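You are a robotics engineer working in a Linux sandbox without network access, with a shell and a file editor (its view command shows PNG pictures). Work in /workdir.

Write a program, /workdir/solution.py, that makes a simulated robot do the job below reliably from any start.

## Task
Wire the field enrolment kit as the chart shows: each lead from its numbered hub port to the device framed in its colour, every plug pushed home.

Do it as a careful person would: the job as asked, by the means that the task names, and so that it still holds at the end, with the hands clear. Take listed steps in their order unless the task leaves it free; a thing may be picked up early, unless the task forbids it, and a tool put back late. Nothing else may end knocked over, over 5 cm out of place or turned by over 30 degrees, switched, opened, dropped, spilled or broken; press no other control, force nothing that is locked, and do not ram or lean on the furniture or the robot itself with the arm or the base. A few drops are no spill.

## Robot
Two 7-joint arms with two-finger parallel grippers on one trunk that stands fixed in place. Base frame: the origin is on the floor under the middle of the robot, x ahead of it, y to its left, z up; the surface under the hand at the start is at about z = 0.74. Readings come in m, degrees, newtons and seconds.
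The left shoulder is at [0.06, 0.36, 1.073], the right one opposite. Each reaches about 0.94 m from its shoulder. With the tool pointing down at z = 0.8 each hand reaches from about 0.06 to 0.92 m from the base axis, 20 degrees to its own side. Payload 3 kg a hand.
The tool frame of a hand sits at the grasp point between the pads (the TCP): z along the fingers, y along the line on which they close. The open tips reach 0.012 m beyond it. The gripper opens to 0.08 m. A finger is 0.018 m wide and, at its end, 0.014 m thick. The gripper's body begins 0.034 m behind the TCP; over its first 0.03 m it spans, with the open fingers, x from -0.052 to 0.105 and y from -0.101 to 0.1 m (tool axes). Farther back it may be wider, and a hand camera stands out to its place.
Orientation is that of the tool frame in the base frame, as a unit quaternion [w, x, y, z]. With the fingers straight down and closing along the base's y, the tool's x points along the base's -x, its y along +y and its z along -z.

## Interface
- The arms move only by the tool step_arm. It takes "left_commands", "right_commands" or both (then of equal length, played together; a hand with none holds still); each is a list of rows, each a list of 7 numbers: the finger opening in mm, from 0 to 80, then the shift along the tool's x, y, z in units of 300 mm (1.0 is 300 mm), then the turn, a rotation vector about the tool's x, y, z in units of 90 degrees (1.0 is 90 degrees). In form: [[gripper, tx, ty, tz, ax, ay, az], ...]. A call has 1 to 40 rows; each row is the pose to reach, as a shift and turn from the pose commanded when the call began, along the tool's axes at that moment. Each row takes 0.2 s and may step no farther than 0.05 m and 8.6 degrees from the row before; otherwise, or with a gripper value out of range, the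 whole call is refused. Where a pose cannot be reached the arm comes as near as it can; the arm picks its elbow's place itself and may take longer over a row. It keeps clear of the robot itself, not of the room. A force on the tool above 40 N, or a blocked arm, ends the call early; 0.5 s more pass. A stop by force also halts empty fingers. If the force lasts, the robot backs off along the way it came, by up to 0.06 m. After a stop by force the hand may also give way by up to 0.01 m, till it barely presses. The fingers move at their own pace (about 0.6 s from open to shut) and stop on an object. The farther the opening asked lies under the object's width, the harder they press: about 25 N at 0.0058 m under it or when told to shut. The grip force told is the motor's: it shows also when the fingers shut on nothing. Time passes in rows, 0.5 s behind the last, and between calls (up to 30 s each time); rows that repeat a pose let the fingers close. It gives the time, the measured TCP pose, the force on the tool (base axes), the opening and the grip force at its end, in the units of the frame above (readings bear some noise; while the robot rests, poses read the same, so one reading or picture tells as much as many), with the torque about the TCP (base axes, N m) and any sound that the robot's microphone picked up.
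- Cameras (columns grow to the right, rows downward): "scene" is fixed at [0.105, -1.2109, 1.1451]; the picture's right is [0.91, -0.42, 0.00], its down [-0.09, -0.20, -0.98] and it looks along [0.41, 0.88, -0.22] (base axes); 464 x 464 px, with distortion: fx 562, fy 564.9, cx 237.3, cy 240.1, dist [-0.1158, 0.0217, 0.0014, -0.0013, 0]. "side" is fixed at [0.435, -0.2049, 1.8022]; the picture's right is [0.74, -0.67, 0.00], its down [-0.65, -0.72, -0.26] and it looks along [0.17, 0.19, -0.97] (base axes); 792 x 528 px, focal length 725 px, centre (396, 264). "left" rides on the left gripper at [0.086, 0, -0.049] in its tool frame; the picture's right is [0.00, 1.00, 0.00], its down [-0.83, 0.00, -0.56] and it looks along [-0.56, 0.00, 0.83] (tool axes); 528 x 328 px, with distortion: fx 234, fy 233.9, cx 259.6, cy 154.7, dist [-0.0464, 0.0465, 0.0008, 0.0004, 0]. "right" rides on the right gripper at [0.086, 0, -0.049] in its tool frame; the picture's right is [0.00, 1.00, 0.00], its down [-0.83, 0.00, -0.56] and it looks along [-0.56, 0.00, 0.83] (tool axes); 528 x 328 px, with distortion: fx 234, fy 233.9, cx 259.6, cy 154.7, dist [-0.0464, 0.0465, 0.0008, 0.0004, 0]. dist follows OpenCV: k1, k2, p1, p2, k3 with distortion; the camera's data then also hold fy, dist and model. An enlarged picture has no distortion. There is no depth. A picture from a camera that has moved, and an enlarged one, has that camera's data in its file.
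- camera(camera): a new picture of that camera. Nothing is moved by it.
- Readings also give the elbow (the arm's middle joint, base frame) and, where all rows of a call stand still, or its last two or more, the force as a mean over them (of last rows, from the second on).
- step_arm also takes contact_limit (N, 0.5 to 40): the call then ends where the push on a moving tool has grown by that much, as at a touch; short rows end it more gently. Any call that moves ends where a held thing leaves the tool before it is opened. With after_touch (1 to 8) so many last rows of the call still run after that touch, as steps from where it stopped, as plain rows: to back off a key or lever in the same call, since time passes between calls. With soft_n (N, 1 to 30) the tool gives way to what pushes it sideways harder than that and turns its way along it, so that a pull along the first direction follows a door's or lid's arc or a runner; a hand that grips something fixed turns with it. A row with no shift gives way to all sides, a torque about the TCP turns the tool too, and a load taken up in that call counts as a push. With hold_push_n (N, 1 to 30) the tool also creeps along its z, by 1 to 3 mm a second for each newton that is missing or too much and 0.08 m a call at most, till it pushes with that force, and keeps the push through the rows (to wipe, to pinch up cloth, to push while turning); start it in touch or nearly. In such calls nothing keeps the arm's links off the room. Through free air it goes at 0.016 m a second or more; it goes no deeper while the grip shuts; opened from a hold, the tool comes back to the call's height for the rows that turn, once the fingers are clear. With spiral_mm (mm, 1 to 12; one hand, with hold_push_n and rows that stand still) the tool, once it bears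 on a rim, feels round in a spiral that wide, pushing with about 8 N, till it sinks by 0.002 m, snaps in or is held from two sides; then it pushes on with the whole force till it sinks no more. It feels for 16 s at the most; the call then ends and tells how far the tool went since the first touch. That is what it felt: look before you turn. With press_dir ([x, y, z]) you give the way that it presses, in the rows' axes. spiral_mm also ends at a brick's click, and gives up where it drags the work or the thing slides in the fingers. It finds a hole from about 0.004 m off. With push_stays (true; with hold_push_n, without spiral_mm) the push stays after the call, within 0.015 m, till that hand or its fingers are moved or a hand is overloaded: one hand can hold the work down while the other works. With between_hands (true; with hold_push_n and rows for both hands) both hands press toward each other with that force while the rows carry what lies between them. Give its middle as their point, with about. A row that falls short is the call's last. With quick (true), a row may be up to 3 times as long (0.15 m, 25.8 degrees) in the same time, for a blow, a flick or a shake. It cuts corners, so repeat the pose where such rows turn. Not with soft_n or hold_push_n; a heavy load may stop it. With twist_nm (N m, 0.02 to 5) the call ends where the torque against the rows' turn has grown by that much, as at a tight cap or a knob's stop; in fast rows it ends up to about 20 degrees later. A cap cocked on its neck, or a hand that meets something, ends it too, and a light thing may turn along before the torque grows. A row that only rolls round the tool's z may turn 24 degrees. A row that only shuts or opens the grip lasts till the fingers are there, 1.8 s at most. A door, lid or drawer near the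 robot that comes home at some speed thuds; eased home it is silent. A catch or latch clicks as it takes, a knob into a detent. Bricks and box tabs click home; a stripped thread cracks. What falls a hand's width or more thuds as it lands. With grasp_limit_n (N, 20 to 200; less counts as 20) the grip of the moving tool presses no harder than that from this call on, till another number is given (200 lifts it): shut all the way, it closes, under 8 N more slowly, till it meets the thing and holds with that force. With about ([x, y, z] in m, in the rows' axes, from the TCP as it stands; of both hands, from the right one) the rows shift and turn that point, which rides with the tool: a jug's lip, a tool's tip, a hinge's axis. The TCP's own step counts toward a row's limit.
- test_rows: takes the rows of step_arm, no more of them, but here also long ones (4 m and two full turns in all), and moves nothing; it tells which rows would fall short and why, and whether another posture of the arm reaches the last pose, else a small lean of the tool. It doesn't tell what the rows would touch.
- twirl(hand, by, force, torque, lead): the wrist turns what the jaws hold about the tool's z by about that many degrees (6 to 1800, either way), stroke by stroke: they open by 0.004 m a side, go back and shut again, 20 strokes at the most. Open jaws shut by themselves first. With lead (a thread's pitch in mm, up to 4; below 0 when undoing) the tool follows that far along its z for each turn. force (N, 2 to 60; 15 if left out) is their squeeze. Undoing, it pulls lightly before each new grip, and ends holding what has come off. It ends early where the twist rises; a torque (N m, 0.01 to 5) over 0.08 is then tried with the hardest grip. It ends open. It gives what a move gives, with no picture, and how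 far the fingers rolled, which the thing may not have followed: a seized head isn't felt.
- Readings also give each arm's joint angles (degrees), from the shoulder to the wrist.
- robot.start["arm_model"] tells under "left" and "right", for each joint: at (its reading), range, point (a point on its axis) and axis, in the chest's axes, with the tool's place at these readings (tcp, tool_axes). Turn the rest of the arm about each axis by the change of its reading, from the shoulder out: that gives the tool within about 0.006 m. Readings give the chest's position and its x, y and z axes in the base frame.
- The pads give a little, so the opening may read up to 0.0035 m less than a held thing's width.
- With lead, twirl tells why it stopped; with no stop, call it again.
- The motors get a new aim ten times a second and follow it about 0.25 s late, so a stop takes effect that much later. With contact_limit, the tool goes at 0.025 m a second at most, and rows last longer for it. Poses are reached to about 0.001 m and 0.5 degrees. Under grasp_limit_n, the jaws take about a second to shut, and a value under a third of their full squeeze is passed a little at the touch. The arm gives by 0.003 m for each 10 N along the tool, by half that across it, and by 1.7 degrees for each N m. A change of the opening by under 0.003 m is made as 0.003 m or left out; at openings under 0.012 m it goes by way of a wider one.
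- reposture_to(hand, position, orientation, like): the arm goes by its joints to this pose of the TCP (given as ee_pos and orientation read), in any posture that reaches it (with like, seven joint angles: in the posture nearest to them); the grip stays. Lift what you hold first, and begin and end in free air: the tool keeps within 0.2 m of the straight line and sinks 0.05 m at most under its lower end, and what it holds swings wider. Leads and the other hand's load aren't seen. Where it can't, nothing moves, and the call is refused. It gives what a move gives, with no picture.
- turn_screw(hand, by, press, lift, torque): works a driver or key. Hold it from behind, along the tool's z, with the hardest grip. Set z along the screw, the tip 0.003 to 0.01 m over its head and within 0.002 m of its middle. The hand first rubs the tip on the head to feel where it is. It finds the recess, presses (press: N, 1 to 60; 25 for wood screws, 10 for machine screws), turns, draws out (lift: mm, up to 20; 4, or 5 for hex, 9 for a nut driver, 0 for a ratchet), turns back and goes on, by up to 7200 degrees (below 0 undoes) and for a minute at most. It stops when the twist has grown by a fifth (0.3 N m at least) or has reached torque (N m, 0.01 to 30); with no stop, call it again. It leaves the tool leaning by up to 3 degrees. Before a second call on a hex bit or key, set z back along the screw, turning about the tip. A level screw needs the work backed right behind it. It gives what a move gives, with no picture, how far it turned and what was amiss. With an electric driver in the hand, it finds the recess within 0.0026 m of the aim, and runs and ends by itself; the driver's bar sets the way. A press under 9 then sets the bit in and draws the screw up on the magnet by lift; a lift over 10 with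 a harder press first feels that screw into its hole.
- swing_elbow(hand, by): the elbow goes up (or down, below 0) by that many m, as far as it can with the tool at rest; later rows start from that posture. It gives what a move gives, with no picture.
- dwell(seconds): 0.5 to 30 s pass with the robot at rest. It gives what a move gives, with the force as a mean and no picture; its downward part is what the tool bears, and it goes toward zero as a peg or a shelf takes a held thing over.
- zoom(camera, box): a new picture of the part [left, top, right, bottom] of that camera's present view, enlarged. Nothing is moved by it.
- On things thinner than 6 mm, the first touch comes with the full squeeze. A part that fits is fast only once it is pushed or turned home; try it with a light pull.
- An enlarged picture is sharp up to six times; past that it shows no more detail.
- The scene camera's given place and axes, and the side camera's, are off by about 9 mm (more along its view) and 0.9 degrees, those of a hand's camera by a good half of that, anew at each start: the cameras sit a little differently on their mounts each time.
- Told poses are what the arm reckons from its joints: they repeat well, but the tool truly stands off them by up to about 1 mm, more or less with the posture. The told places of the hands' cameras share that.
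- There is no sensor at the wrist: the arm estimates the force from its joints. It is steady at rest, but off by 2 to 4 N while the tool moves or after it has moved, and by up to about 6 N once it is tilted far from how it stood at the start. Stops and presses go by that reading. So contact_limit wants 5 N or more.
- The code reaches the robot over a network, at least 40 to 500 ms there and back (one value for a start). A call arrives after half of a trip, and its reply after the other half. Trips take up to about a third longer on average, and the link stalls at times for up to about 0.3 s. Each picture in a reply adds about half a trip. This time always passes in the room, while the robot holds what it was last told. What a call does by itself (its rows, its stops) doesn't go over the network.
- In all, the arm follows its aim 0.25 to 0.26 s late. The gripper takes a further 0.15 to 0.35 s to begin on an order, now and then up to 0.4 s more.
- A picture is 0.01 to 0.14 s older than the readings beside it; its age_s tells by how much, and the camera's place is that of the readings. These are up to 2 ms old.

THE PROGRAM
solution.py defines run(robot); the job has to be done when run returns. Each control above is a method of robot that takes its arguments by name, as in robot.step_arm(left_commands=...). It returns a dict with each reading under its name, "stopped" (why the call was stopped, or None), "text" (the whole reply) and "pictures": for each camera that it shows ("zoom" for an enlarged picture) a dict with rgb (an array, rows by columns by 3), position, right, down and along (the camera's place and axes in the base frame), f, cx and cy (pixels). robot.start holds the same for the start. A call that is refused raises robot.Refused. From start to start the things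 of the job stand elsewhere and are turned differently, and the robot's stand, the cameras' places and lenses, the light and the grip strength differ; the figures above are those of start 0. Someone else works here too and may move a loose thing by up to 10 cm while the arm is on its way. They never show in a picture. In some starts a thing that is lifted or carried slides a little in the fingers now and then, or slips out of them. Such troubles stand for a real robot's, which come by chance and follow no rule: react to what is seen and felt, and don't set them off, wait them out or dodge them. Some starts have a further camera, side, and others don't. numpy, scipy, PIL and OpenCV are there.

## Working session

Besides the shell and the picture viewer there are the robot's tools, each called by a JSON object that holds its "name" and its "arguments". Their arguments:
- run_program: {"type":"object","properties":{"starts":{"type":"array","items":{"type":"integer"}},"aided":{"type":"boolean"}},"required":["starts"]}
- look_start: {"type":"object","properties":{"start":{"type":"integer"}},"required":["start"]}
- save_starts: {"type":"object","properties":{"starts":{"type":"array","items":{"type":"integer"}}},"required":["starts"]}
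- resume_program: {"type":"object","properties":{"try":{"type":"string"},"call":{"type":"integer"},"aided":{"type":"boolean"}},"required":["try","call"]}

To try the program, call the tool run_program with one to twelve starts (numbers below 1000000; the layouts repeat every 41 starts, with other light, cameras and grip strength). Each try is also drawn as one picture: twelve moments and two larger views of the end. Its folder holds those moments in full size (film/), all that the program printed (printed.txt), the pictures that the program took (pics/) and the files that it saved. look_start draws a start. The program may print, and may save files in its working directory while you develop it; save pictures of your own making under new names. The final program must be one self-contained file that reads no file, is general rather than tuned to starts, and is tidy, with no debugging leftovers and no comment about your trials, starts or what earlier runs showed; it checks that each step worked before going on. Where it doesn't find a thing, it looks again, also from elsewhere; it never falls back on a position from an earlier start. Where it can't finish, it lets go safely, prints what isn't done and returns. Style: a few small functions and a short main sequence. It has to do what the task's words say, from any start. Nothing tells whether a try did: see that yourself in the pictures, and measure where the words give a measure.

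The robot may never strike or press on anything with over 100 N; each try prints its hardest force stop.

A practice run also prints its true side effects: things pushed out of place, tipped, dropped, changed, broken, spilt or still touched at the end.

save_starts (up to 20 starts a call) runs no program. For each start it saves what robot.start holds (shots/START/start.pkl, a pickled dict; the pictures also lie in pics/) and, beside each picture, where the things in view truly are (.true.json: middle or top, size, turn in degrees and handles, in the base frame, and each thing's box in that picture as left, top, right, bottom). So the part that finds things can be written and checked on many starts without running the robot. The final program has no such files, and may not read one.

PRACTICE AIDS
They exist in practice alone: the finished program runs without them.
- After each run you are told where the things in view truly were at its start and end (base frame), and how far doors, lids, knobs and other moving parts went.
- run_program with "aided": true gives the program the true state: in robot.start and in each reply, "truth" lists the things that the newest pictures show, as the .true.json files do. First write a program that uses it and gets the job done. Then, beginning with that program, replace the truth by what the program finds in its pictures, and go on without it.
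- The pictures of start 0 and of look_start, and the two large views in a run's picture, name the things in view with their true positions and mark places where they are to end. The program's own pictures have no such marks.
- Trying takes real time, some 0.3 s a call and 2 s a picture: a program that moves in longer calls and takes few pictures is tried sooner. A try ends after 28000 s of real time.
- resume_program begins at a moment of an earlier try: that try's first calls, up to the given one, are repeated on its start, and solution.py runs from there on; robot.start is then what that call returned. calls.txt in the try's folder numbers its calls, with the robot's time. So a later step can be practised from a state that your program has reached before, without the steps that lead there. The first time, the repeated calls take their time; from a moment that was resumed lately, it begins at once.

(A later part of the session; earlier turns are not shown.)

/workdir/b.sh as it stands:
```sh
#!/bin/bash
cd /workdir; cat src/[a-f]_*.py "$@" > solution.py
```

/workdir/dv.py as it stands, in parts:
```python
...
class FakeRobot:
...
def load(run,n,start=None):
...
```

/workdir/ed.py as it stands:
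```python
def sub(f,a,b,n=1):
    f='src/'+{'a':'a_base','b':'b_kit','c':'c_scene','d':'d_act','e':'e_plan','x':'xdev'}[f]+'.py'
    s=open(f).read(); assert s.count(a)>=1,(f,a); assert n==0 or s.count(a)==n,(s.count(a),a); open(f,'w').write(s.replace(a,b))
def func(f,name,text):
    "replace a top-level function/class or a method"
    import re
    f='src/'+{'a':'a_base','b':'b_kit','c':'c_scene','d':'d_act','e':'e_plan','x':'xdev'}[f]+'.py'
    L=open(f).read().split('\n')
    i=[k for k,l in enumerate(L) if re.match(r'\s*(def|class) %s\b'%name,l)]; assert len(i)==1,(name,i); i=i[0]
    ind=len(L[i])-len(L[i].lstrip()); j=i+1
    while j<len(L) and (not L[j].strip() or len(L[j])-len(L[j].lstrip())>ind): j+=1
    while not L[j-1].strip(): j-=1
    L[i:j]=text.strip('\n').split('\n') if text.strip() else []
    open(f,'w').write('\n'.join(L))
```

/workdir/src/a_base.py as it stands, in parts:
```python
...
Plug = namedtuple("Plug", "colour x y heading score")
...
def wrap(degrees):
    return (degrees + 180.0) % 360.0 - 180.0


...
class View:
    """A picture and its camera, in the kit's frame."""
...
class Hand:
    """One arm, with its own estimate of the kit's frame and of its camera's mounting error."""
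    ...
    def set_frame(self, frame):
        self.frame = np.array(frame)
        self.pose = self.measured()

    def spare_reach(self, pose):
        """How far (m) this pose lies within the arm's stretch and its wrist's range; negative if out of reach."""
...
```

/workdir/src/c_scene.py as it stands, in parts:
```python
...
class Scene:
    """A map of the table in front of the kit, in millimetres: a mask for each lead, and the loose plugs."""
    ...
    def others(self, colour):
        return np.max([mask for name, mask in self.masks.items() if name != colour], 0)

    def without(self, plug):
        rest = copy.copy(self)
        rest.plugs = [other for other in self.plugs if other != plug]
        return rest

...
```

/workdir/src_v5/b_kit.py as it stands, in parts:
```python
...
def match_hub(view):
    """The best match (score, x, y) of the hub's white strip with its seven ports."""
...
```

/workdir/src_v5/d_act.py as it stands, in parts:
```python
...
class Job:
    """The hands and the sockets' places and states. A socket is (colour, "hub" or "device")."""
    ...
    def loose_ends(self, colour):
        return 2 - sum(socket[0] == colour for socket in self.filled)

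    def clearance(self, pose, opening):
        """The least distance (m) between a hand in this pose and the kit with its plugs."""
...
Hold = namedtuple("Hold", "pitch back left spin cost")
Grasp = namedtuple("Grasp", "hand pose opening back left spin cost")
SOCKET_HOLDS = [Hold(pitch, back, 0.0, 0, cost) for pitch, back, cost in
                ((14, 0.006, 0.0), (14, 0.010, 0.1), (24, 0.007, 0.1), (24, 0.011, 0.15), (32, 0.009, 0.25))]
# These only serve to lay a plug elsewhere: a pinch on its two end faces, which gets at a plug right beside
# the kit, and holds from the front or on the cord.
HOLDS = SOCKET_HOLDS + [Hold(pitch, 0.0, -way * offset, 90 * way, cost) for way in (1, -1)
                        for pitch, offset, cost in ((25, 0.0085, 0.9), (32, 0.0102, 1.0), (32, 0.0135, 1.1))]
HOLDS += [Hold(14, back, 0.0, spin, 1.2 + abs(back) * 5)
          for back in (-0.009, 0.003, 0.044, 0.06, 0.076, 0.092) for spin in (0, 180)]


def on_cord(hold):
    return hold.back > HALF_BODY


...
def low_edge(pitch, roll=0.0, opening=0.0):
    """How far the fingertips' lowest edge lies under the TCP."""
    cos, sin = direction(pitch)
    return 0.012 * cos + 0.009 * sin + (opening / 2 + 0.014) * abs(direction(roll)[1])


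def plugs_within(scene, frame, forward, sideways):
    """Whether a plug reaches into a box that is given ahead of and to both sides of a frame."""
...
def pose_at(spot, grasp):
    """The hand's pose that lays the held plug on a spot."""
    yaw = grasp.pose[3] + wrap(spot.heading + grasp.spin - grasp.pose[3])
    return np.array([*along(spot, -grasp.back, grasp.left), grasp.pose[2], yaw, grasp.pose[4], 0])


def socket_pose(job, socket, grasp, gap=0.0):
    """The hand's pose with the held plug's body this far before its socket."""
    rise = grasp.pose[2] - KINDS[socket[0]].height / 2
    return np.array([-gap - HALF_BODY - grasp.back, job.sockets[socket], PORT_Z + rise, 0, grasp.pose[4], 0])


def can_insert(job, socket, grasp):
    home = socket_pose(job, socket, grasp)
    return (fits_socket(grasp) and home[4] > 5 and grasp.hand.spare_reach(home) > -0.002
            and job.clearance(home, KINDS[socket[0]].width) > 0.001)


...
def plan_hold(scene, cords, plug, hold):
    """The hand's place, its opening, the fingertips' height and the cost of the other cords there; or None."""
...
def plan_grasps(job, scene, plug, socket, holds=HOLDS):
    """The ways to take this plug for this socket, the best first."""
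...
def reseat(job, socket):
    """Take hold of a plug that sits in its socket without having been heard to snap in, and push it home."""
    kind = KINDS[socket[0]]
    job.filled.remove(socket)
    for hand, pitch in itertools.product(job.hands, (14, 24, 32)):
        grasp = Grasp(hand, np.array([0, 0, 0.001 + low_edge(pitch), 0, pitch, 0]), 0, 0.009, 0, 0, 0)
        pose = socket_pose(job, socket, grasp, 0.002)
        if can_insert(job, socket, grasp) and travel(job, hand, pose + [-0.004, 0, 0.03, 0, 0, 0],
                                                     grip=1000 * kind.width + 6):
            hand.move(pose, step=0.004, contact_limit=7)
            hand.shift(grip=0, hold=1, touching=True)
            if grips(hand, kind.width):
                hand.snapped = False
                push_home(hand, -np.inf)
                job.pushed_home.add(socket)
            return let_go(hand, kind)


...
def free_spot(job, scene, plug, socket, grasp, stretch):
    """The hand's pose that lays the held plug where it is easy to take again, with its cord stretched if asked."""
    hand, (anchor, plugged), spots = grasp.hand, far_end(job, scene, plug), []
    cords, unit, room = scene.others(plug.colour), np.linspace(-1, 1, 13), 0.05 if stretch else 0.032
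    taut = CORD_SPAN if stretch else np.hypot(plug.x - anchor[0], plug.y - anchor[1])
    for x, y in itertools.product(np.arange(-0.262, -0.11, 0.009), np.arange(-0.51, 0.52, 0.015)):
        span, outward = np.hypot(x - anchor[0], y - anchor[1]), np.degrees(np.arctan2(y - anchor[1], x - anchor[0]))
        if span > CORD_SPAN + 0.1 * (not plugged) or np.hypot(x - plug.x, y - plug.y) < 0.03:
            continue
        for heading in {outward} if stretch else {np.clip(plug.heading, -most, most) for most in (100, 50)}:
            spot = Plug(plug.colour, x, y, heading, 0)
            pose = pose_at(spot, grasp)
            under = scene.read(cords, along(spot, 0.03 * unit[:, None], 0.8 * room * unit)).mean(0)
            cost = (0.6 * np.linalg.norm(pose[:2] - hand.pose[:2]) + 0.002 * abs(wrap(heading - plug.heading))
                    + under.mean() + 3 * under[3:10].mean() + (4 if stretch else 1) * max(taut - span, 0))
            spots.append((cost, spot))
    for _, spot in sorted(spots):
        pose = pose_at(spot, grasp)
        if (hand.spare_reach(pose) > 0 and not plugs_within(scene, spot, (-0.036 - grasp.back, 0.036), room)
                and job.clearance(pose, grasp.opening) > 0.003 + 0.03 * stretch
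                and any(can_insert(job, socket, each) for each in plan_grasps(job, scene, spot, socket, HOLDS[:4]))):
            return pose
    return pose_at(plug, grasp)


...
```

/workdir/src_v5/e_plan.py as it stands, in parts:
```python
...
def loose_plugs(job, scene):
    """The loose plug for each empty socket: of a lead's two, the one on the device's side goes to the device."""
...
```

```bash
cd /workdir && cat > t_plan.py <<'E'
"what the planner would do at these surveys"
from dv import *
import sys,time
f=lambda a:(np.array(a)*([1e3,1e3,1e3,1,1,1])).round().astype(int).tolist()
for a in sys.argv[1:]:
    run,_,n=a.partition(':'); ss=sorted(int(x.split('/s')[-1][:-4]) for x in glob.glob('runs/%s/s[0-9]*.pkl'%run))
    n=ss[0] if not n else ss[-1] if n=='e' else min(ss,key=lambda s:abs(s-int(n)))
    job,sc,views=load(run,n); print(run,n)
    sc.plugs=[p for c in S.KINDS for p in [e for e in sc.plugs if e.colour==c][:job.loose_ends(c)]]
    for s,p in S.loose_plugs(job,sc).items():
        g=S.plan_grasps(job,sc,p,s); cr=S.cramp(job,s,p.y)
        if g and S.can_insert(job,s,g[0]) and cr<.11: continue
        t=time.time(); spot=None
        if g: g[0].hand.pose=g[0].pose; spot=f(S.free_spot(job,sc.without(p),p,s,g[0],False))
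        print('  %s %s %.0f %.0f %.0f'%(*s,p.x*1e3,p.y*1e3,p.heading),'CRAMP' if cr>.11 else '',g and (g[0].hand.name[0],f(g[0].pose),g[0].back,g[0].spin,round(float(g[0].cost),2)),spot,'%.1fs'%(time.time()-t))
E
python3 t_plan.py 024_start25 024_start25:e 024_start37 024_start37:443 024_start11 024_start3 024_start1 024_start39
```

```text
024_start25 34
  orange hub -86 -362 -95  ('r', [-94, -362, 20, -5, 25, 0], 0.0, 90, 0.89) [-126, -359, 20, -5, 25, 0] 0.3s
  orange device -68 179 93 CRAMP ('l', [-76, 178, 20, 3, 25, 0], 0.0, -90, 0.87) [-126, 345, 20, 3, 25, 0] 0.3s
  white hub -27 271 90  ('l', [-35, 271, 20, 0, 25, 0], 0.0, -90, 0.88) [-144, 255, 20, 0, 25, 0] 0.3s
  white device -21 -275 -87  ('r', [-29, -275, 20, 3, 25, 0], 0.0, 90, 0.88) [-144, -270, 20, 3, 25, 0] 0.3s
  blue hub -89 272 89  ('r', [-97, 272, 22, -1, 25, 0], 0.0, -90, 1.21) [-135, 270, 22, -1, 25, 0] 0.3s
  blue device -89 -273 -89 CRAMP ('r', [-98, -273, 22, 1, 25, 0], 0.0, 90, 0.91) [-126, -420, 22, 1, 25, 0] 0.3s
  purple device -290 -161 -104 CRAMP ('r', [-282, -163, 20, 166, 25, 0], 0.0, -90, 0.96) [-282, -163, 20, 166, 25, 0] 6.0s
024_start25 558
  white device -16 -408 -61  [] None 0.0s
024_start37 34
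  red device -176 194 90 CRAMP ('r', [-176, 188, 18, 90, 14, 0], 0.006, 0, 0.25) [-199, 384, 18, 90, 14, 0] 0.3s
  orange hub -21 -177 -83  ('l', [-30, -178, 20, 7, 25, 0], 0.0, 90, 0.87) [-198, -196, 20, 7, 25, 0] 0.3s
  orange device -107 362 96  ('r', [-115, 361, 20, 6, 25, 0], 0.0, -90, 0.88) [-207, 374, 20, 6, 25, 0] 0.3s
  white hub -71 207 88  ('r', [-80, 207, 20, -2, 25, 0], 0.0, -90, 0.87) [-126, 210, 20, -2, 25, 0] 0.3s
  white device -82 -338 -90  ('l', [-82, -338, 16, -48, 30, 0], 0.0, 42, 1.3) [-118, -345, 16, -48, 30, 0] 0.3s
  blue device -110 -197 -92 CRAMP ('r', [-110, -191, 18, -92, 14, 0], 0.006, 0, 0.07) [-127, -384, 18, -92, 14, 0] 0.3s
  purple device -292 -232 -98 CRAMP ('l', [-291, -226, 15, -98, 14, 0], 0.006, 0, 0.95) [-192, -204, 15, -75, 14, 0] 0.8s
024_start37 443
  red device -178 199 86 CRAMP ('r', [-178, 193, 15, 86, 14, 0], 0.006, 0, -0.0) [-199, 384, 15, 86, 14, 0] 0.3s
  orange hub -102 -188 -99  ('l', [-110, -187, 20, -9, 25, 0], 0.0, 90, 0.87) [-135, -119, 20, -9, 25, 0] 0.3s
  orange device -105 352 94  ('r', [-114, 352, 20, 4, 25, 0], 0.0, -90, 0.88) [-144, 359, 20, 4, 25, 0] 0.3s
  white device -63 -350 -86  [] None 0.0s
  purple device -293 -232 -99 CRAMP ('l', [-292, -226, 15, -99, 14, 0], 0.006, 0, 0.95) [-149, -265, 15, -50, 14, 0] 0.7s
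024_start11 22
  red device -187 175 96 CRAMP ('l', [-187, 169, 15, 96, 14, 0], 0.006, 0, -0.03) [-171, 384, 15, 96, 14, 0] 0.3s
  orange hub -15 -374 -94  ('l', [-24, -373, 20, -4, 25, 0], 0.0, 90, 0.88) [-198, -374, 20, -4, 25, 0] 0.3s
  orange device -22 161 91 CRAMP ('l', [-30, 161, 20, 1, 25, 0], 0.0, -90, 0.87) [-171, 345, 20, 1, 25, 0] 0.3s
  yellow device -32 -196 -78 CRAMP ('l', [-40, -198, 20, 12, 25, 0], 0.0, 90, 0.89) [-189, -317, 20, 12, 25, 0] 0.3s
  green hub -288 -288 -94  ('l', [-280, -289, 20, -184, 25, 0], 0.0, -90, 0.9) [-209, -316, 20, -184, 25, 0] 0.3s
  white hub -62 242 89  ('l', [-71, 242, 20, -1, 25, 0], 0.0, -90, 0.88) [-144, 240, 20, -1, 25, 0] 0.3s
  blue hub -100 173 85  ('l', [-109, 174, 22, -5, 25, 0], 0.0, -90, 1.26) [-144, 181, 22, -5, 25, 0] 0.3s
  blue device -99 -369 -91  ('l', [-108, -369, 22, -1, 25, 0], 0.0, 90, 1.24) [-189, -390, 22, -1, 25, 0] 0.3s
  purple device -224 -191 -86 CRAMP ('l', [-225, -182, 16, -86, 32, 0], 0.009, 0, 0.25) [-174, -306, 16, -75, 32, 0] 2.2s
024_start3 34
  red device -186 273 -90 CRAMP ('l', [-186, 279, 15, -90, 14, 0], 0.006, 0, -0.03) [-217, 396, 15, -90, 14, 0] 0.3s
  orange hub -71 -345 -85  ('r', [-80, -345, 20, 5, 25, 0], 0.0, 90, 0.89) [-126, -346, 20, 5, 25, 0] 0.3s
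  orange device -111 197 90 CRAMP ('l', [-111, 191, 18, 90, 14, 0], 0.006, 0, 0.28) [-217, 339, 18, 90, 14, 0] 0.3s
  white hub -50 370 85  ('l', [-59, 371, 20, -5, 25, 0], 0.0, -90, 0.88) [-126, 376, 20, -5, 25, 0] 0.3s
  white device -71 -178 -92  ('r', [-79, -177, 20, -2, 25, 0], 0.0, 90, 0.87) [-126, -315, 20, -2, 25, 0] 0.3s
  blue hub -15 301 86  ('l', [-25, 301, 22, -4, 32, 0], 0.0, -90, 1.02) [-128, 361, 22, -4, 32, 0] 0.3s
  blue device -10 -242 -85 CRAMP ('r', [-18, -242, 22, 5, 25, 0], 0.0, 90, 0.87) [-126, -391, 22, 5, 25, 0] 0.3s
  purple device -212 -188 -82 CRAMP ('r', [-213, -181, 19, -82, 24, 0], 0.007, 0, 0.21) [-230, -220, 19, -50, 24, 0] 10.6s
024_start1 40
  red device -173 199 93 CRAMP ('l', [-173, 193, 18, 93, 14, 0], 0.006, 0, 0.2) [-145, 384, 18, 93, 14, 0] 0.3s
  orange hub -104 -292 -83  ('r', [-112, -293, 20, 7, 25, 0], 0.0, 90, 0.89) [-189, -316, 20, 7, 25, 0] 0.3s
  white hub -70 278 74  ('l', [-79, 281, 20, -16, 25, 0], 0.0, -90, 0.88) [-126, 347, 20, -16, 25, 0] 0.2s
  white device -69 -264 -98  ('r', [-77, -262, 20, -8, 25, 0], 0.0, 90, 1.29) [-189, -329, 20, -8, 25, 0] 0.3s
  blue hub -36 375 81  ('l', [-44, 376, 22, -9, 25, 0], 0.0, -90, 1.26) [-126, 376, 22, -9, 25, 0] 0.3s
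  blue device -93 -167 -89 CRAMP ('r', [-102, -167, 22, 1, 25, 0], 0.0, 90, 0.98) [-180, -390, 22, 1, 25, 0] 0.3s
024_start39 34
  red device -193 171 85 CRAMP ('l', [-194, 165, 18, 85, 14, 0], 0.006, 0, 0.15) [-209, 384, 18, 85, 14, 0] 0.3s
  orange hub -120 -273 -90  ('l', [-128, -273, 20, 0, 25, 0], 0.0, 90, 0.88) [-162, -270, 20, 0, 25, 0] 0.3s
  orange device -122 271 91  ('l', [-130, 271, 20, 1, 25, 0], 0.0, -90, 0.89) [-126, 420, 20, 1, 25, 0] 0.3s
  yellow device -62 -159 -111 CRAMP ('r', [-70, -156, 20, -21, 25, 0], 0.0, 90, 0.87) [-180, -314, 20, -10, 25, 0] 0.3s
  white hub -32 304 89  ('l', [-41, 304, 20, -1, 25, 0], 0.0, -90, 0.88) [-126, 420, 20, -1, 25, 0] 0.3s
  white device -18 -242 -96  ('r', [-26, -241, 20, -6, 25, 0], 0.0, 90, 0.87) [-171, -254, 20, -6, 25, 0] 0.3s
  blue hub -90 272 89  ('l', [-98, 272, 22, -1, 25, 0], 0.0, -90, 1.07) [-153, 210, 22, -1, 25, 0] 0.3s
  blue device -88 -273 -87 CRAMP ('r', [-97, -273, 22, 3, 25, 0], 0.0, 90, 1.26) [-126, -390, 22, 3, 25, 0] 0.3s
  purple device -194 -187 -87 CRAMP ('r', [-194, -181, 15, -87, 14, 0], 0.006, 0, 0.92) [-210, -294, 15, -75, 14, 0] 5.4s
```

```bash
cd /workdir && cat > t_map.py <<'E'
from dv import *
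import sys
for run in sys.argv[2:]:
    job,sc,views=load(run,int(sorted(glob.glob('runs/%s/s[0-9]*.pkl'%run))[0][-7:-4]))
    sock=(sys.argv[1],'device'); sd=np.sign(job.sockets[sock])
    sc=S.Scene((-.34,-.33),(0,.01)); print(run,[h.name for h in job.hands],job.hands[0].frame.round(3),[h.shoulder.round(3) for h in job.hands])
    for h in job.hands:
        print(h.name,[(hd.pitch,hd.back,round(h.spare_reach(q),3),round(job.clearance(q,.02),3)) for hd in S.SOCKET_HOLDS for q in [S.socket_pose(job,sock,S.Grasp(h,np.array([0,0,.001+S.low_edge(hd.pitch),0,hd.pitch,0]),0,hd.back,0,0,0))]])
    for x in (-.12,-.15,-.18,-.21,-.24,-.29):
        row=''
        for hd in (35,60,90,110):
            for y in np.arange(.1,.52,.03):
                g=[e for e in S.plan_grasps(job,sc,S.Plug(sock[0],x,y*sd,hd*sd,1),sock,S.SOCKET_HOLDS)]
                ok=[e for e in g if S.can_insert(job,sock,e)]
                row+=ok[0].hand.name[0].upper() if ok else g[0].hand.name[0] if g else '.'
            row+='  '
        print('  %4.0f %s'%(x*1e3,row))
E
python3 t_map.py purple 024_start25 024_start3 024_start37 024_start11 024_start5
```

```text
024_start25 ['left', 'right'] [ 0.684 -0.051  0.74  -0.001] [array([0.06 , 0.36 , 1.073]), array([ 0.06 , -0.36 ,  1.073])]
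left [(14, 0.006, np.float64(-0.218), np.float64(-0.007)), (14, 0.01, np.float64(-0.216), np.float64(-0.006)), (24, 0.007, np.float64(-0.203), np.float64(-0.0)), (24, 0.011, np.float64(-0.201), np.float64(0.001)), (32, 0.009, np.float64(-0.192), np.float64(0.006))]
right [(14, 0.006, np.float64(0.156), np.float64(-0.007)), (14, 0.01, np.float64(0.154), np.float64(-0.006)), (24, 0.007, np.float64(0.095), np.float64(-0.0)), (24, 0.011, np.float64(0.093), np.float64(0.001)), (32, 0.009, np.float64(0.046), np.float64(0.006))]
  -120 RRRRRRRRRRRRrrr  RRRRRRRRRRRRRRR  RRRRRRRRRRRRRRR  lllllrrRRRRRrrR  
  -150 RRRRRRRRRrrrrrr  RRRRRRRRRRRRRRR  rRRRRRRRRRRRRRR  lllllrrRRRRRRRR  
  -180 RRRRRRRRrrrrrrr  RRRRRRRRRRRRRRR  rRRRRRRRRRRRRRR  lllllrrRRRRRRRR  
  -210 RRRRRRRrrrrrrrr  RRRRRRRRRRRRRRR  rrRRRRRRRRRRRRR  llllllrRRRRRRRR  
  -240 RRRRRRrrrrrrrrr  RRRRRRRRRRRRRrr  lrrRRRRRRRRRRRR  llllllrrRRRRRRR  
  -290 RRRRRrrrrrrrrrr  RRRRRRRRRRRrrrr  llrrRRRRRRRRRRR  llllllrrRRRRRRR  
024_start3 ['left', 'right'] [ 0.734  0.05   0.739 -0.002] [array([0.06 , 0.36 , 1.073]), array([ 0.06 , -0.36 ,  1.073])]
left [(14, 0.006, np.float64(-0.167), np.float64(-0.007)), (14, 0.01, np.float64(-0.164), np.float64(-0.006)), (24, 0.007, np.float64(-0.149), np.float64(-0.0)), (24, 0.011, np.float64(-0.147), np.float64(0.001)), (32, 0.009, np.float64(-0.137), np.float64(0.006))]
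right [(14, 0.006, np.float64(0.171), np.float64(-0.007)), (14, 0.01, np.float64(0.169), np.float64(-0.006)), (24, 0.007, np.float64(0.108), np.float64(-0.0)), (24, 0.011, np.float64(0.106), np.float64(0.001)), (32, 0.009, np.float64(0.057), np.float64(0.006))]
  -120 RRRRRRRRRRRRRRR  RRRRRRRRRRRRRRR  rrRRRRRRRRRRRRR  lllllll.rrRRrrR  
  -150 RRRRRRRRRRRRRRR  RRRRRRRRRRRRRRR  lrrRRRRRRRRRRRR  llllllllrrRRRRR  
  -180 RRRRRRRRRRRRRRr  RRRRRRRRRRRRRRR  llrrRRRRRRRRRRR  llllllllrrRRRRR  
  -210 RRRRRRRRRRRRrrr  RRRRRRRRRRRRRRR  llrrRRRRRRRRRRR  lllllllllrRRRRR  
  -240 RRRRRRRRRRRrrrr  RRRRRRRRRRRRRRR  lllrrRRRRRRRRRR  lllllllllrrRRRR  
  -290 RRRRRRRRRRrrrrr  RRRRRRRRRRRRRRR  llllrrRRRRRRRRR  lllllllllrrRRRR  
024_start37 ['left', 'right'] [ 0.535 -0.05   0.739  0.001] [array([0.06 , 0.36 , 1.073]), array([ 0.06 , -0.36 ,  1.073])]
left [(14, 0.006, np.float64(-0.144), np.float64(-0.007)), (14, 0.01, np.float64(-0.142), np.float64(-0.006)), (24, 0.007, np.float64(-0.132), np.float64(-0.0)), (24, 0.011, np.float64(-0.13), np.float64(0.001)), (32, 0.009, np.float64(-0.124), np.float64(0.006))]
right [(14, 0.006, np.float64(0.096), np.float64(-0.007)), (14, 0.01, np.float64(0.095), np.float64(-0.006)), (24, 0.007, np.float64(0.033), np.float64(-0.0)), (24, 0.011, np.float64(0.032), np.float64(0.001)), (32, 0.009, np.float64(-0.017), np.float64(0.006))]
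  -120 rrrrrrrrrrrrrrr  rrrrrrrrrrrrrrr  lrrrrrrrrrrrrrr  llllllrrrrrrrrr  
  -150 rrrrrrrrrrrrrrr  rrrrrrrrrrrrrrr  llrrrrrrrrrrrrr  llllllrrrrrrrrr  
  -180 rrrrrllllll..rr  rrrrrrrllllrrrr  lllrrrrrrrrrrrr  lllllllrrrrrrrr  
  -210 rrrllllllll...r  rrrrlllllll..rr  lllrrrlllll.rrr  lllllllrllrrrrr  
  -240 rrlllllllll....  rrrlllllllll...  llllllllllll..r  lllllllllll.rrr  
  -290 lllllllllll....  rlllllllllll...  llllllllllll...  llllllllllll...  
024_start11 ['left'] [ 0.585  0.5    0.739 -0.002] [array([0.06 , 0.36 , 1.073])]
left [(14, 0.006, np.float64(0.154), np.float64(-0.007)), (14, 0.01, np.float64(0.153), np.float64(-0.006)), (24, 0.007, np.float64(0.104), np.float64(-0.0)), (24, 0.011, np.float64(0.103), np.float64(0.001)), (32, 0.009, np.float64(0.067), np.float64(0.006))]
  -120 Lllllllllllllll  LLLLLLLLLlllLLL  LLLLLLLLLLLLLLL  LLLLLLLLLLLLllL  
  -150 lllllllllllllll  LLLLLLLllllllll  LLLLLLLLLLLLLLL  LLLLLLLLLLLLLLL  
  -180 lllllllllllllll  LLLLLllllllllll  LLLLLLLLLLLLLLL  LLLLLLLLLLLLLLL  
  -210 lllllllllllllll  LLLLlllllllllll  LLLLLLLLLLLLLLL  LLLLLLLLLLLLLLL  
  -240 ........lllllll  ......lllllllll  LLLLLLLLLLLLLLL  LLLLLLLLLLLLLLL  
  -290 ..........lllll  .........llllll  L.......lllllll  LLLLLLLLLLLLLLL  
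024_start5 ['left', 'right'] [ 0.785  0.099  0.74  -0.   ] [array([0.06 , 0.36 , 1.073]), array([ 0.06 , -0.36 ,  1.073])]
left [(14, 0.006, np.float64(-0.163), np.float64(-0.007)), (14, 0.01, np.float64(-0.16), np.float64(-0.006)), (24, 0.007, np.float64(-0.144), np.float64(-0.0)), (24, 0.011, np.float64(-0.141), np.float64(0.001)), (32, 0.009, np.float64(-0.131), np.float64(0.006))]
right [(14, 0.006, np.float64(0.134), np.float64(-0.007)), (14, 0.01, np.float64(0.138), np.float64(-0.006)), (24, 0.007, np.float64(0.132), np.float64(-0.0)), (24, 0.011, np.float64(0.13), np.float64(0.001)), (32, 0.009, np.float64(0.082), np.float64(0.006))]
  -120 RRRRRRRRRRRRRRR  RRRRRRRRRRRRRRR  lrrRRRRRRRRRRRR  lllllll..rrRrrR  
  -150 RRRRRRRRRRRRRRR  RRRRRRRRRRRRRRR  lrrrRRRRRRRRRRR  llllllll.rrRRRR  
  -180 RRRRRRRRRRRRRRR  RRRRRRRRRRRRRRR  llrrRRRRRRRRRRR  lllllllll.rRRRR  
  -210 RRRRRRRRRRRRRRR  RRRRRRRRRRRRRRR  lllrrRRRRRRRRRR  llllllllllrrRRR  
  -240 RRRRRRRRRRRRRRR  RRRRRRRRRRRRRRR  lllrrrRRRRRRRRR  llllllllllrrRRR  
  -290 RRRRRRRRRRRRRrr  RRRRRRRRRRRRRRR  lllllrrRRRRRRRR  llllllllllrrRRR  
```

```bash
cd /workdir && cat > t_reach.py <<'E'
from dv import *
import json
chart=['red','orange','white','green','yellow','purple','blue']; dev=dict(red=.3598,green=.2782,orange=.1974,yellow=-.1974,white=-.2773,blue=-.3574,purple=-.4375)
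H=[(14,.006),(14,.010),(20,.012),(24,.007),(24,.011),(28,.010),(32,.009)]
for n in range(40):
    r=FakeRobot(n); hands=[S.Hand(r,k) for k in('left','right')]
    best=max(S.match_hub(S.View(r.start['pictures'][h.name],h.frame,h.mount)) for h in hands)
    for h in hands: h.set_frame([best[1],best[2],.74,0])
    job=S.Job(hands,chart,dev); job.filled=set(job.sockets); out=[]
    for s in job.sockets:
        job.filled=set(job.sockets)-{s}
        ok=[(p,b) for p,b in H if any(S.can_insert(job,s,S.Grasp(h,np.array([0,0,.001+S.low_edge(p),0,p,0]),0,b,0,0,0)) for h in hands)]
        if len(ok)<4: out.append('%s-%s %s'%(s[0][:3],s[1][0],[(p,int(b*1e3)) for p,b in ok]))
    print(n,'%.2f %.3f %.3f'%best,'; '.join(out))
E
python3 t_reach.py; grep -A12 "handle pur" runs/024_start5/log.txt | grep -E "handle|see_held|plug_in" | cut -c1-170 | tail -12
```

```text
0 0.82 0.791 -0.092 pur-d [(28, 10), (32, 9)]
1 0.84 0.743 -0.052 pur-d [(28, 10), (32, 9)]
2 0.81 0.680 0.004 pur-d [(28, 10), (32, 9)]
3 0.83 0.731 0.052 pur-d [(28, 10), (32, 9)]
4 0.82 0.782 0.006 pur-d [(28, 10), (32, 9)]
5 0.82 0.791 0.108 pur-d [(28, 10), (32, 9)]
6 0.81 0.728 -0.002 pur-d [(28, 10), (32, 9)]
7 0.73 0.680 0.094 pur-d [(28, 10), (32, 9)]
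8 0.73 0.632 -0.090 pur-d [(28, 10), (32, 9)]
9 0.70 0.632 0.010 pur-d [(28, 10), (32, 9)]
10 0.83 0.680 0.052 pur-d [(28, 10), (32, 9)]
11 0.76 0.584 0.502 pur-d [(28, 10), (32, 9)]
12 0.81 0.785 -0.002 pur-d [(28, 10), (32, 9)]
13 0.83 0.689 0.042 pur-d [(28, 10), (32, 9)]
14 0.83 0.740 -0.044 pur-d [(28, 10), (32, 9)]
15 0.69 0.635 0.050 pur-d [(28, 10), (32, 9)]
16 0.80 0.740 -0.050 pur-d [(28, 10), (32, 9)]
17 0.80 0.782 -0.052 pur-d [(28, 10), (32, 9)]
18 0.77 0.680 0.048 pur-d [(28, 10), (32, 9)]
19 0.78 0.584 0.096 pur-d [(28, 10)]
20 0.79 0.587 -0.100 pur-d [(28, 10), (32, 9)]
21 0.80 0.635 0.000 pur-d [(28, 10), (32, 9)]
22 0.82 0.743 0.000 pur-d [(28, 10), (32, 9)]
23 0.76 0.641 -0.102 pur-d [(28, 10), (32, 9)]
24 0.78 0.788 -0.048 pur-d [(28, 10), (32, 9)]
25 0.71 0.683 -0.050 pur-d [(28, 10), (32, 9)]
26 0.77 0.692 -0.096 pur-d [(28, 10), (32, 9)]
27 0.78 0.740 0.056 pur-d [(28, 10), (32, 9)]
28 0.77 0.734 -0.156 pur-d [(28, 10), (32, 9)]
29 0.74 0.728 -0.052 pur-d [(28, 10), (32, 9)]
30 0.80 0.782 -0.002 pur-d [(28, 10), (32, 9)]
31 0.74 0.635 0.000 pur-d [(28, 10), (32, 9)]
32 0.72 0.641 0.104 pur-d [(28, 10), (32, 9)]
33 0.83 0.731 -0.002 pur-d [(28, 10), (32, 9)]
34 0.79 0.635 -0.048 pur-d [(28, 10), (32, 9)]
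35 0.68 0.644 -0.046 pur-d [(28, 10), (32, 9)]
36 0.71 0.632 0.044 pur-d [(28, 10), (32, 9)]
37 0.62 0.536 -0.058 pur-d [(28, 10)]
38 0.50 0.539 -0.048 pur-d [(28, 10)]
39 0.78 0.686 0.050 pur-d [(28, 10), (32, 9)]
[298 t=620 r=946] handle pur(-231 284 82 1.00) hub l (-232.2 278.1 17.8 82.0 14.0 0.0) b6 s0 c0.45 
[309 t=637 r=973] handle blu(-27 -188 -107 0.88) device r (-34.8 -185.5 22.5 -17.0 25.0 -0.0) b0 s90 c1.43 ASIDE
[573 t=1180 r=2213] handle pur(-258 -66 -109 0.99) device r (-266.0 -63.6 20.5 -19.0 25.0 -0.0) b0 s90 c0.95 
[587 t=1211 r=2295] handle pur(-253 -151 -78 0.99) device r (-255.6 -139.9 17.5 -78.0 24.0 4.0) b11 s0 c0.20 
[593 t=1223 r=2309] plug_in ('purple', 'device')
[595 t=1227 r=2357] see_held -> lift 0.5 tilt 0
[602 t=1236 r=2398] see_held -> lift 0.0 tilt 3
[759 t=1589 r=3380] handle pur(-177 46 110 0.99) hub r (-174.6 40.0 17.8 110.0 14.0 0.0) b6 s0 c0.13 
[772 t=1619 r=3423] handle pur(-177 45 114 0.98) hub r (-174.2 38.3 18.6 114.0 24.0 0.0) b7 s0 c0.24 
[785 t=1648 r=3470] handle pur(-177 44 113 0.97) hub r (-173.4 35.1 17.8 113.0 14.0 0.0) b10 s0 c0.32 
[793 t=1666 r=3502] plug_in ('purple', 'hub')
[795 t=1671 r=3555] see_held -> lift 2.3 tilt -2
```

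```bash
cd /workdir && cat > /tmp/e3.py <<'E'
import sys; sys.path.insert(0,'/workdir')
from ed import *
sub('d','''SOCKET_HOLDS = [Hold(pitch, back, 0.0, 0, cost) for pitch, back, cost in
                ((14, 0.006, 0.0), (14, 0.010, 0.1), (24, 0.007, 0.1), (24, 0.011, 0.15), (32, 0.009, 0.25))]
''','''SOCKET_HOLDS = [Hold(pitch, back, 0.0, 0, cost) for pitch, back, cost in (
    (14, 0.006, 0.0), (14, 0.010, 0.1), (23, 0.007, 0.1), (28, 0.010, 0.2), (32, 0.009, 0.25))]
''')
sub('d','''for back in (-0.009, 0.003, 0.044, 0.06, 0.076, 0.092) for spin in (0, 180)]
''','''for back in (-0.009, 0.003, 0.044, 0.06, 0.076, 0.092) for spin in (0, 180)]
HOLDS += [Hold(30, back, 0.0, spin, 1.8) for back in (0.048, 0.072, 0.096) for spin in (35, -35, 145, -145)]
''')
sub('d','(0.007 if hold.spin % 180 else 0.005)','(0.005 if hold.spin % 180 == 0 else 0.02 if on_cord(hold) else 0.007)')
sub('d','socket, HOLDS[:4]))','socket, SOCKET_HOLDS))')
sub('d','''    for hand, pitch in itertools.product(job.hands, (14, 24, 32)):
''','''    for hand, pitch in itertools.product(job.hands, (14, 23, 29)):
''')
E
python3 /tmp/e3.py; ./b.sh; python3 t_map.py purple 024_start37 024_start25 | grep -v "^left\|^right"; python3 t_plan.py 024_start25 024_start25:e 024_start37 024_start37:443 024_start3 | grep -E "start|purple|white dev"; python3 - <<'E'
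from dv import *
job,sc,views=load('024_start37',443)
print([(p.colour,round(p.x*1e3),round(p.y*1e3),round(p.heading),round(float(p.score),2)) for p in sc.plugs])
p=[p for p in sc.plugs if p.colour=='white'][0]; h=job.hands[1]
for hold in S.HOLDS[5:11]:
    pl=S.plan_hold(sc,sc.others('white'),p,hold)
    if pl:
        for h in job.hands:
            yaw=S.wrap(pl[0].heading+45*h.side)-45*h.side; pose=np.array([pl[0].x,pl[0].y,pl[2]+S.low_edge(hold.pitch),yaw,hold.pitch,0]); print(hold,h.name,round(yaw),h.spare_reach(pose).round(3),job.clearance(pose,pl[1]).round(3))
    else: print(hold,None)
E
```

```text
024_start37 ['left', 'right'] [ 0.535 -0.05   0.739  0.001] [array([0.06 , 0.36 , 1.073]), array([ 0.06 , -0.36 ,  1.073])]
  -120 RRRRRRrrrrrrrrr  RRRRRRRRRRRRrrr  lrrRRRRRRRRRRRR  llllllrrRRRrrrR  
  -150 RRRRRRrrrrrrrrr  RRRRRRRRRRRrrrr  llrrRRRRRRRRRRR  llllllrrRRRRRRR  
  -180 RRRRrllllll..rr  RRRRRRrllllrrrr  lllrRRRRRRRRRRR  lllllllrRRRRRRR  
  -210 RRRllllllll...r  RRRRRllllll..rr  lllrrRRRlll.RRR  lllllllrRRRRRRR  
  -240 RRlllllllll....  RRRRllllllll...  llllllllllll..r  lllllllllll.rRR  
  -290 Rllllllllll....  rlllllllllll...  llllllllllll...  llllllllllll...  
024_start25 ['left', 'right'] [ 0.684 -0.051  0.74  -0.001] [array([0.06 , 0.36 , 1.073]), array([ 0.06 , -0.36 ,  1.073])]
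  -120 RRRRRRRRRRRRRRR  RRRRRRRRRRRRRRR  RRRRRRRRRRRRRRR  lllllrRRRRRRrrR  
  -150 RRRRRRRRRRRRRRR  RRRRRRRRRRRRRRR  RRRRRRRRRRRRRRR  lllllrrRRRRRRRR  
  -180 RRRRRRRRRRrrrrr  RRRRRRRRRRRRRRR  rRRRRRRRRRRRRRR  lllllrrRRRRRRRR  
  -210 RRRRRRRRrrrrrrr  RRRRRRRRRRRRRRR  rrRRRRRRRRRRRRR  llllllrRRRRRRRR  
  -240 RRRRRRRrrrrrrrr  RRRRRRRRRRRRRRR  lrRRRRRRRRRRRRR  llllllrRRRRRRRR  
  -290 RRRRRRrrrrrrrrr  RRRRRRRRRRRrrrr  llrrRRRRRRRRRRR  llllllrrRRRRRRR  
024_start25 34
  white device -21 -275 -87  ('r', [-29, -275, 20, 3, 25, 0], 0.0, 90, 0.88) [-144, -270, 20, 3, 25, 0] 0.3s
  purple device -290 -161 -104 CRAMP ('r', [-282, -163, 20, 166, 25, 0], 0.0, -90, 0.96) [-282, -163, 20, 166, 25, 0] 7.1s
024_start25 558
  white device -16 -408 -61  ('r', [-65, -325, 15, -34, 30, 0], 0.096, 35, 2.69) [-165, -291, 15, -26, 30, 0] 0.2s
024_start37 34
  white device -82 -338 -90  ('l', [-82, -338, 16, -48, 30, 0], 0.0, 42, 1.3) [-118, -345, 16, -48, 30, 0] 0.3s
  purple device -292 -232 -98 CRAMP ('l', [-291, -226, 15, -98, 14, 0], 0.006, 0, 0.95) [-126, -339, 15, -98, 14, 0] 0.3s
024_start37 443
  white device -63 -350 -86  ('l', [-75, -255, 15, -44, 30, 0], 0.096, 35, 1.78) [-180, -226, 15, -15, 30, 0] 0.3s
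  purple device -293 -232 -99 CRAMP ('l', [-292, -226, 15, -99, 14, 0], 0.006, 0, 0.95) [-147, -279, 15, -75, 14, 0] 1.2s
024_start3 34
  white device -71 -178 -92  ('r', [-79, -177, 20, -2, 25, 0], 0.0, 90, 0.87) [-126, -315, 20, -2, 25, 0] 0.3s
  purple device -212 -188 -82 CRAMP ('r', [-214, -178, 19, -82, 28, 0], 0.01, 0, 0.32) [-200, -335, 19, -82, 28, 0] 0.3s
[('purple', -293, -232, -99, 1.0), ('green', -269, 179, 99, 1.0), ('purple', -213, 308, 83, 1.0), ('orange', -102, -188, -99, 1.0), ('orange', -105, 352, 94, 1.0), ('green', -180, -358, -75, 0.99), ('blue', -109, -238, -37, 0.99), ('red', -246, -338, -96, 0.95), ('red', -178, 199, 86, 0.94), ('yellow', -144, -359, -80, 0.93), ('white', -63, -350, -86, 0.91), ('orange', -76, 110, -73, 0.61)]
Hold(pitch=25, back=0.0, left=-0.0085, spin=90, cost=0.9) left 4 -0.042 0.042
Hold(pitch=25, back=0.0, left=-0.0085, spin=90, cost=0.9) right 4 -0.028 0.042
Hold(pitch=32, back=0.0, left=-0.0102, spin=90, cost=1.0) left 4 -0.038 0.052
Hold(pitch=32, back=0.0, left=-0.0102, spin=90, cost=1.0) right 4 -0.077 0.052
Hold(pitch=32, back=0.0, left=-0.0135, spin=90, cost=1.1) left 4 -0.037 0.055
Hold(pitch=32, back=0.0, left=-0.0135, spin=90, cost=1.1) right 4 -0.079 0.055
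Hold(pitch=25, back=0.0, left=0.0085, spin=-90, cost=0.9) left -176 -0.117 -0.023
Hold(pitch=25, back=0.0, left=0.0085, spin=-90, cost=0.9) right 184 -0.055 -0.023
Hold(pitch=32, back=0.0, left=0.0102, spin=-90, cost=1.0) left -176 -0.132 -0.023
Hold(pitch=32, back=0.0, left=0.0102, spin=-90, cost=1.0) right 184 -0.055 -0.023
Hold(pitch=32, back=0.0, left=0.0135, spin=-90, cost=1.1) left -176 -0.134 -0.023
Hold(pitch=32, back=0.0, left=0.0135, spin=-90, cost=1.1) right 184 -0.055 -0.023
```

```bash
cd /workdir && cat > /tmp/e4.py <<'E'
import sys; sys.path.insert(0,'/workdir')
from ed import *
sub('d','''HOLDS = SOCKET_HOLDS + [Hold(pitch, 0.0, -way * offset, 90 * way, cost) for way in (1, -1)
                        for pitch, offset, cost in ((25, 0.0085, 0.9), (32, 0.0102, 1.0), (32, 0.0135, 1.1))]
''','''HOLDS = SOCKET_HOLDS + [Hold(pitch, 0.0, -way * offset, 90 * way, cost) for way in (1, -1) for pitch, offset, cost in (
    (25, 0.0085, 0.9), (32, 0.0102, 1.0), (14, 0.007, 1.05), (32, 0.0135, 1.1))]
''')
sub('d','''                grasps.append(grasp._replace(cost=hold.cost + crowding + 0.35 * tried + 0.9 * relay - 0.3 * spare))
''','''                strain = 0.008 * max(abs(yaw) - 120, 0) - 0.3 * spare
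                grasps.append(grasp._replace(cost=hold.cost + crowding + strain + 0.35 * tried + 0.9 * relay))
''')
sub('d','''    for _, spot in sorted(spots):
        pose = pose_at(spot, grasp)
        if (hand.spare_reach(pose) > 0 and not plugs_within(scene, spot, (-0.036 - grasp.back, 0.036), room)
                and job.clearance(pose, grasp.opening) > 0.003 + 0.03 * stretch
                and easy_to_take(job, scene, spot, socket)):
            return pose
    return pose_at(plug, grasp)
''','''    free = []
    for _, spot in sorted(spots):
        pose = pose_at(spot, grasp)
        if (hand.spare_reach(pose) > 0 and not plugs_within(scene, spot, (-0.036 - grasp.back, 0.036), room)
                and job.clearance(pose, grasp.opening) > 0.003 + 0.03 * stretch):
            if easy_to_take(job, scene, spot, socket):
                return pose
            free.append(pose)
    return free[0] if free else pose_at(plug, grasp)
''')
sub('d','''            pose = pose_at(spot, grasp)
            under =''','''            pose = pose_at(spot, grasp)
            under =''')
E
python3 /tmp/e4.py; ./b.sh; python3 t_plan.py 024_start25 024_start37 024_start37:443 024_start5 024_start16 024_start28| grep -E "start|purple|white dev|CRAMP"; cat runs/024_start4/log.txt | cut -c1-200
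```

```text
024_start25 34
  orange device -68 179 93 CRAMP ('l', [-76, 178, 20, 3, 25, 0], 0.0, -90, 0.87) [-126, 345, 20, 3, 25, 0] 0.3s
  white device -21 -275 -87  ('r', [-29, -275, 20, 3, 25, 0], 0.0, 90, 0.88) [-144, -270, 20, 3, 25, 0] 0.3s
  blue device -89 -273 -89 CRAMP ('r', [-98, -273, 22, 1, 25, 0], 0.0, 90, 0.91) [-126, -420, 22, 1, 25, 0] 0.3s
  purple device -290 -161 -104 CRAMP ('r', [-298, -159, 20, -14, 25, 0], 0.0, 90, 0.97) [-135, -419, 20, -10, 25, 0] 0.3s
024_start37 34
  red device -176 194 90 CRAMP ('r', [-176, 188, 18, 90, 14, 0], 0.006, 0, 0.25) [-199, 384, 18, 90, 14, 0] 0.3s
  white device -82 -338 -90  ('r', [-89, -338, 21, 0, 14, 0], 0.0, 90, 1.04) [-125, -345, 21, 0, 14, 0] 0.3s
  blue device -110 -197 -92 CRAMP ('r', [-110, -191, 18, -92, 14, 0], 0.006, 0, 0.07) [-127, -384, 18, -92, 14, 0] 0.3s
  purple device -292 -232 -98 CRAMP ('l', [-291, -226, 15, -98, 14, 0], 0.006, 0, 0.95) [-126, -339, 15, -98, 14, 0] 0.3s
024_start37 443
  red device -178 199 86 CRAMP ('r', [-178, 193, 15, 86, 14, 0], 0.006, 0, -0.0) [-199, 384, 15, 86, 14, 0] 0.3s
  white device -63 -350 -86  ('r', [-70, -350, 21, 4, 14, 0], 0.0, 90, 1.04) [-125, -420, 21, 4, 14, 0] 0.2s
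  purple device -293 -232 -99 CRAMP ('l', [-292, -226, 15, -99, 14, 0], 0.006, 0, 0.95) [-147, -279, 15, -75, 14, 0] 1.0s
024_start5 34
  orange device -15 189 87 CRAMP ('l', [-25, 190, 20, -3, 32, 0], 0.0, -90, 0.98) [-128, 346, 20, -3, 32, 0] 0.3s
  white device -52 -263 -87  ('r', [-60, -263, 20, 3, 25, 0], 0.0, 90, 0.86) [-153, -315, 20, 3, 25, 0] 0.3s
  blue device -11 -195 -82 CRAMP ('r', [-19, -196, 22, 8, 25, 0], 0.0, 90, 0.87) [-144, -391, 22, 8, 25, 0] 0.3s
  purple device -274 -269 -117  ('r', [-281, -265, 20, -27, 25, 0], 0.0, 90, 0.94) [-198, -347, 20, 15, 25, 0] 0.6s
024_start16 34
  orange device -115 230 90 CRAMP ('l', [-115, 224, 18, 90, 14, 0], 0.006, 0, 0.1) [-163, 339, 18, 90, 14, 0] 0.3s
  green device -239 148 87 CRAMP ('l', [-239, 142, 18, 87, 14, 0], 0.006, 0, 0.15) [-217, 279, 18, 87, 14, 0] 0.4s
  white device -33 -356 -87  ('r', [-41, -356, 20, 3, 25, 0], 0.0, 90, 0.87) [-126, -375, 20, 3, 25, 0] 0.3s
  blue device -17 -178 -83 CRAMP ('r', [-25, -179, 22, 7, 25, 0], 0.0, 90, 1.14) [-126, -391, 22, 7, 25, 0] 0.3s
  purple device -210 -202 -83 CRAMP ('r', [-212, -192, 16, -83, 28, 0], 0.01, 0, 0.22) [-218, -335, 16, -83, 28, 0] 0.3s
024_start28 46
  red device -186 273 90 CRAMP ('l', [-194, 273, 21, 0, 25, 0], 0.0, -90, 0.88) [-189, 390, 21, 0, 25, 0] 0.3s
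  yellow device -148 -132 -66 CRAMP ('r', [-150, -127, 15, -66, 14, 0], 0.006, 0, -0.03) [-138, -325, 15, -66, 14, 0] 0.2s
  white device -77 -353 -97  ('r', [-85, -352, 20, -7, 25, 0], 0.0, 90, 0.88) [-126, -344, 20, -7, 25, 0] 0.3s
  blue device -29 -186 -89 CRAMP ('r', [-38, -186, 22, 1, 25, 0], 0.0, 90, 0.89) [-135, -390, 22, 1, 25, 0] 0.3s
[11 t=15 r=17] calibrate -> ('left', True, array([ 0.7845, -0.0002,  0.7398,  0.0029]), array([-0.0057,  0.0037,  0.0096,  0.0505, -0.3617,  0.2451]))
[22 t=34 r=37] calibrate -> ('right', True, array([0.7843, 0.0003, 0.7401, 0.0098]), array([-0.0066, -0.001 , -0.0014, -0.3391,  0.0627, -0.0006]))
[24 t=36 r=41] read_chart -> ['red', 'orange', 'white', 'green', 'yellow', 'purple', 'blue']
[42 t=78 r=81] find_devices -> None
[43 t=81 r=83] DONE None
```

```bash
cd /workdir && ./b.sh src/xdev.py && python3 -c "import solution"
```

```text
(no output)
```

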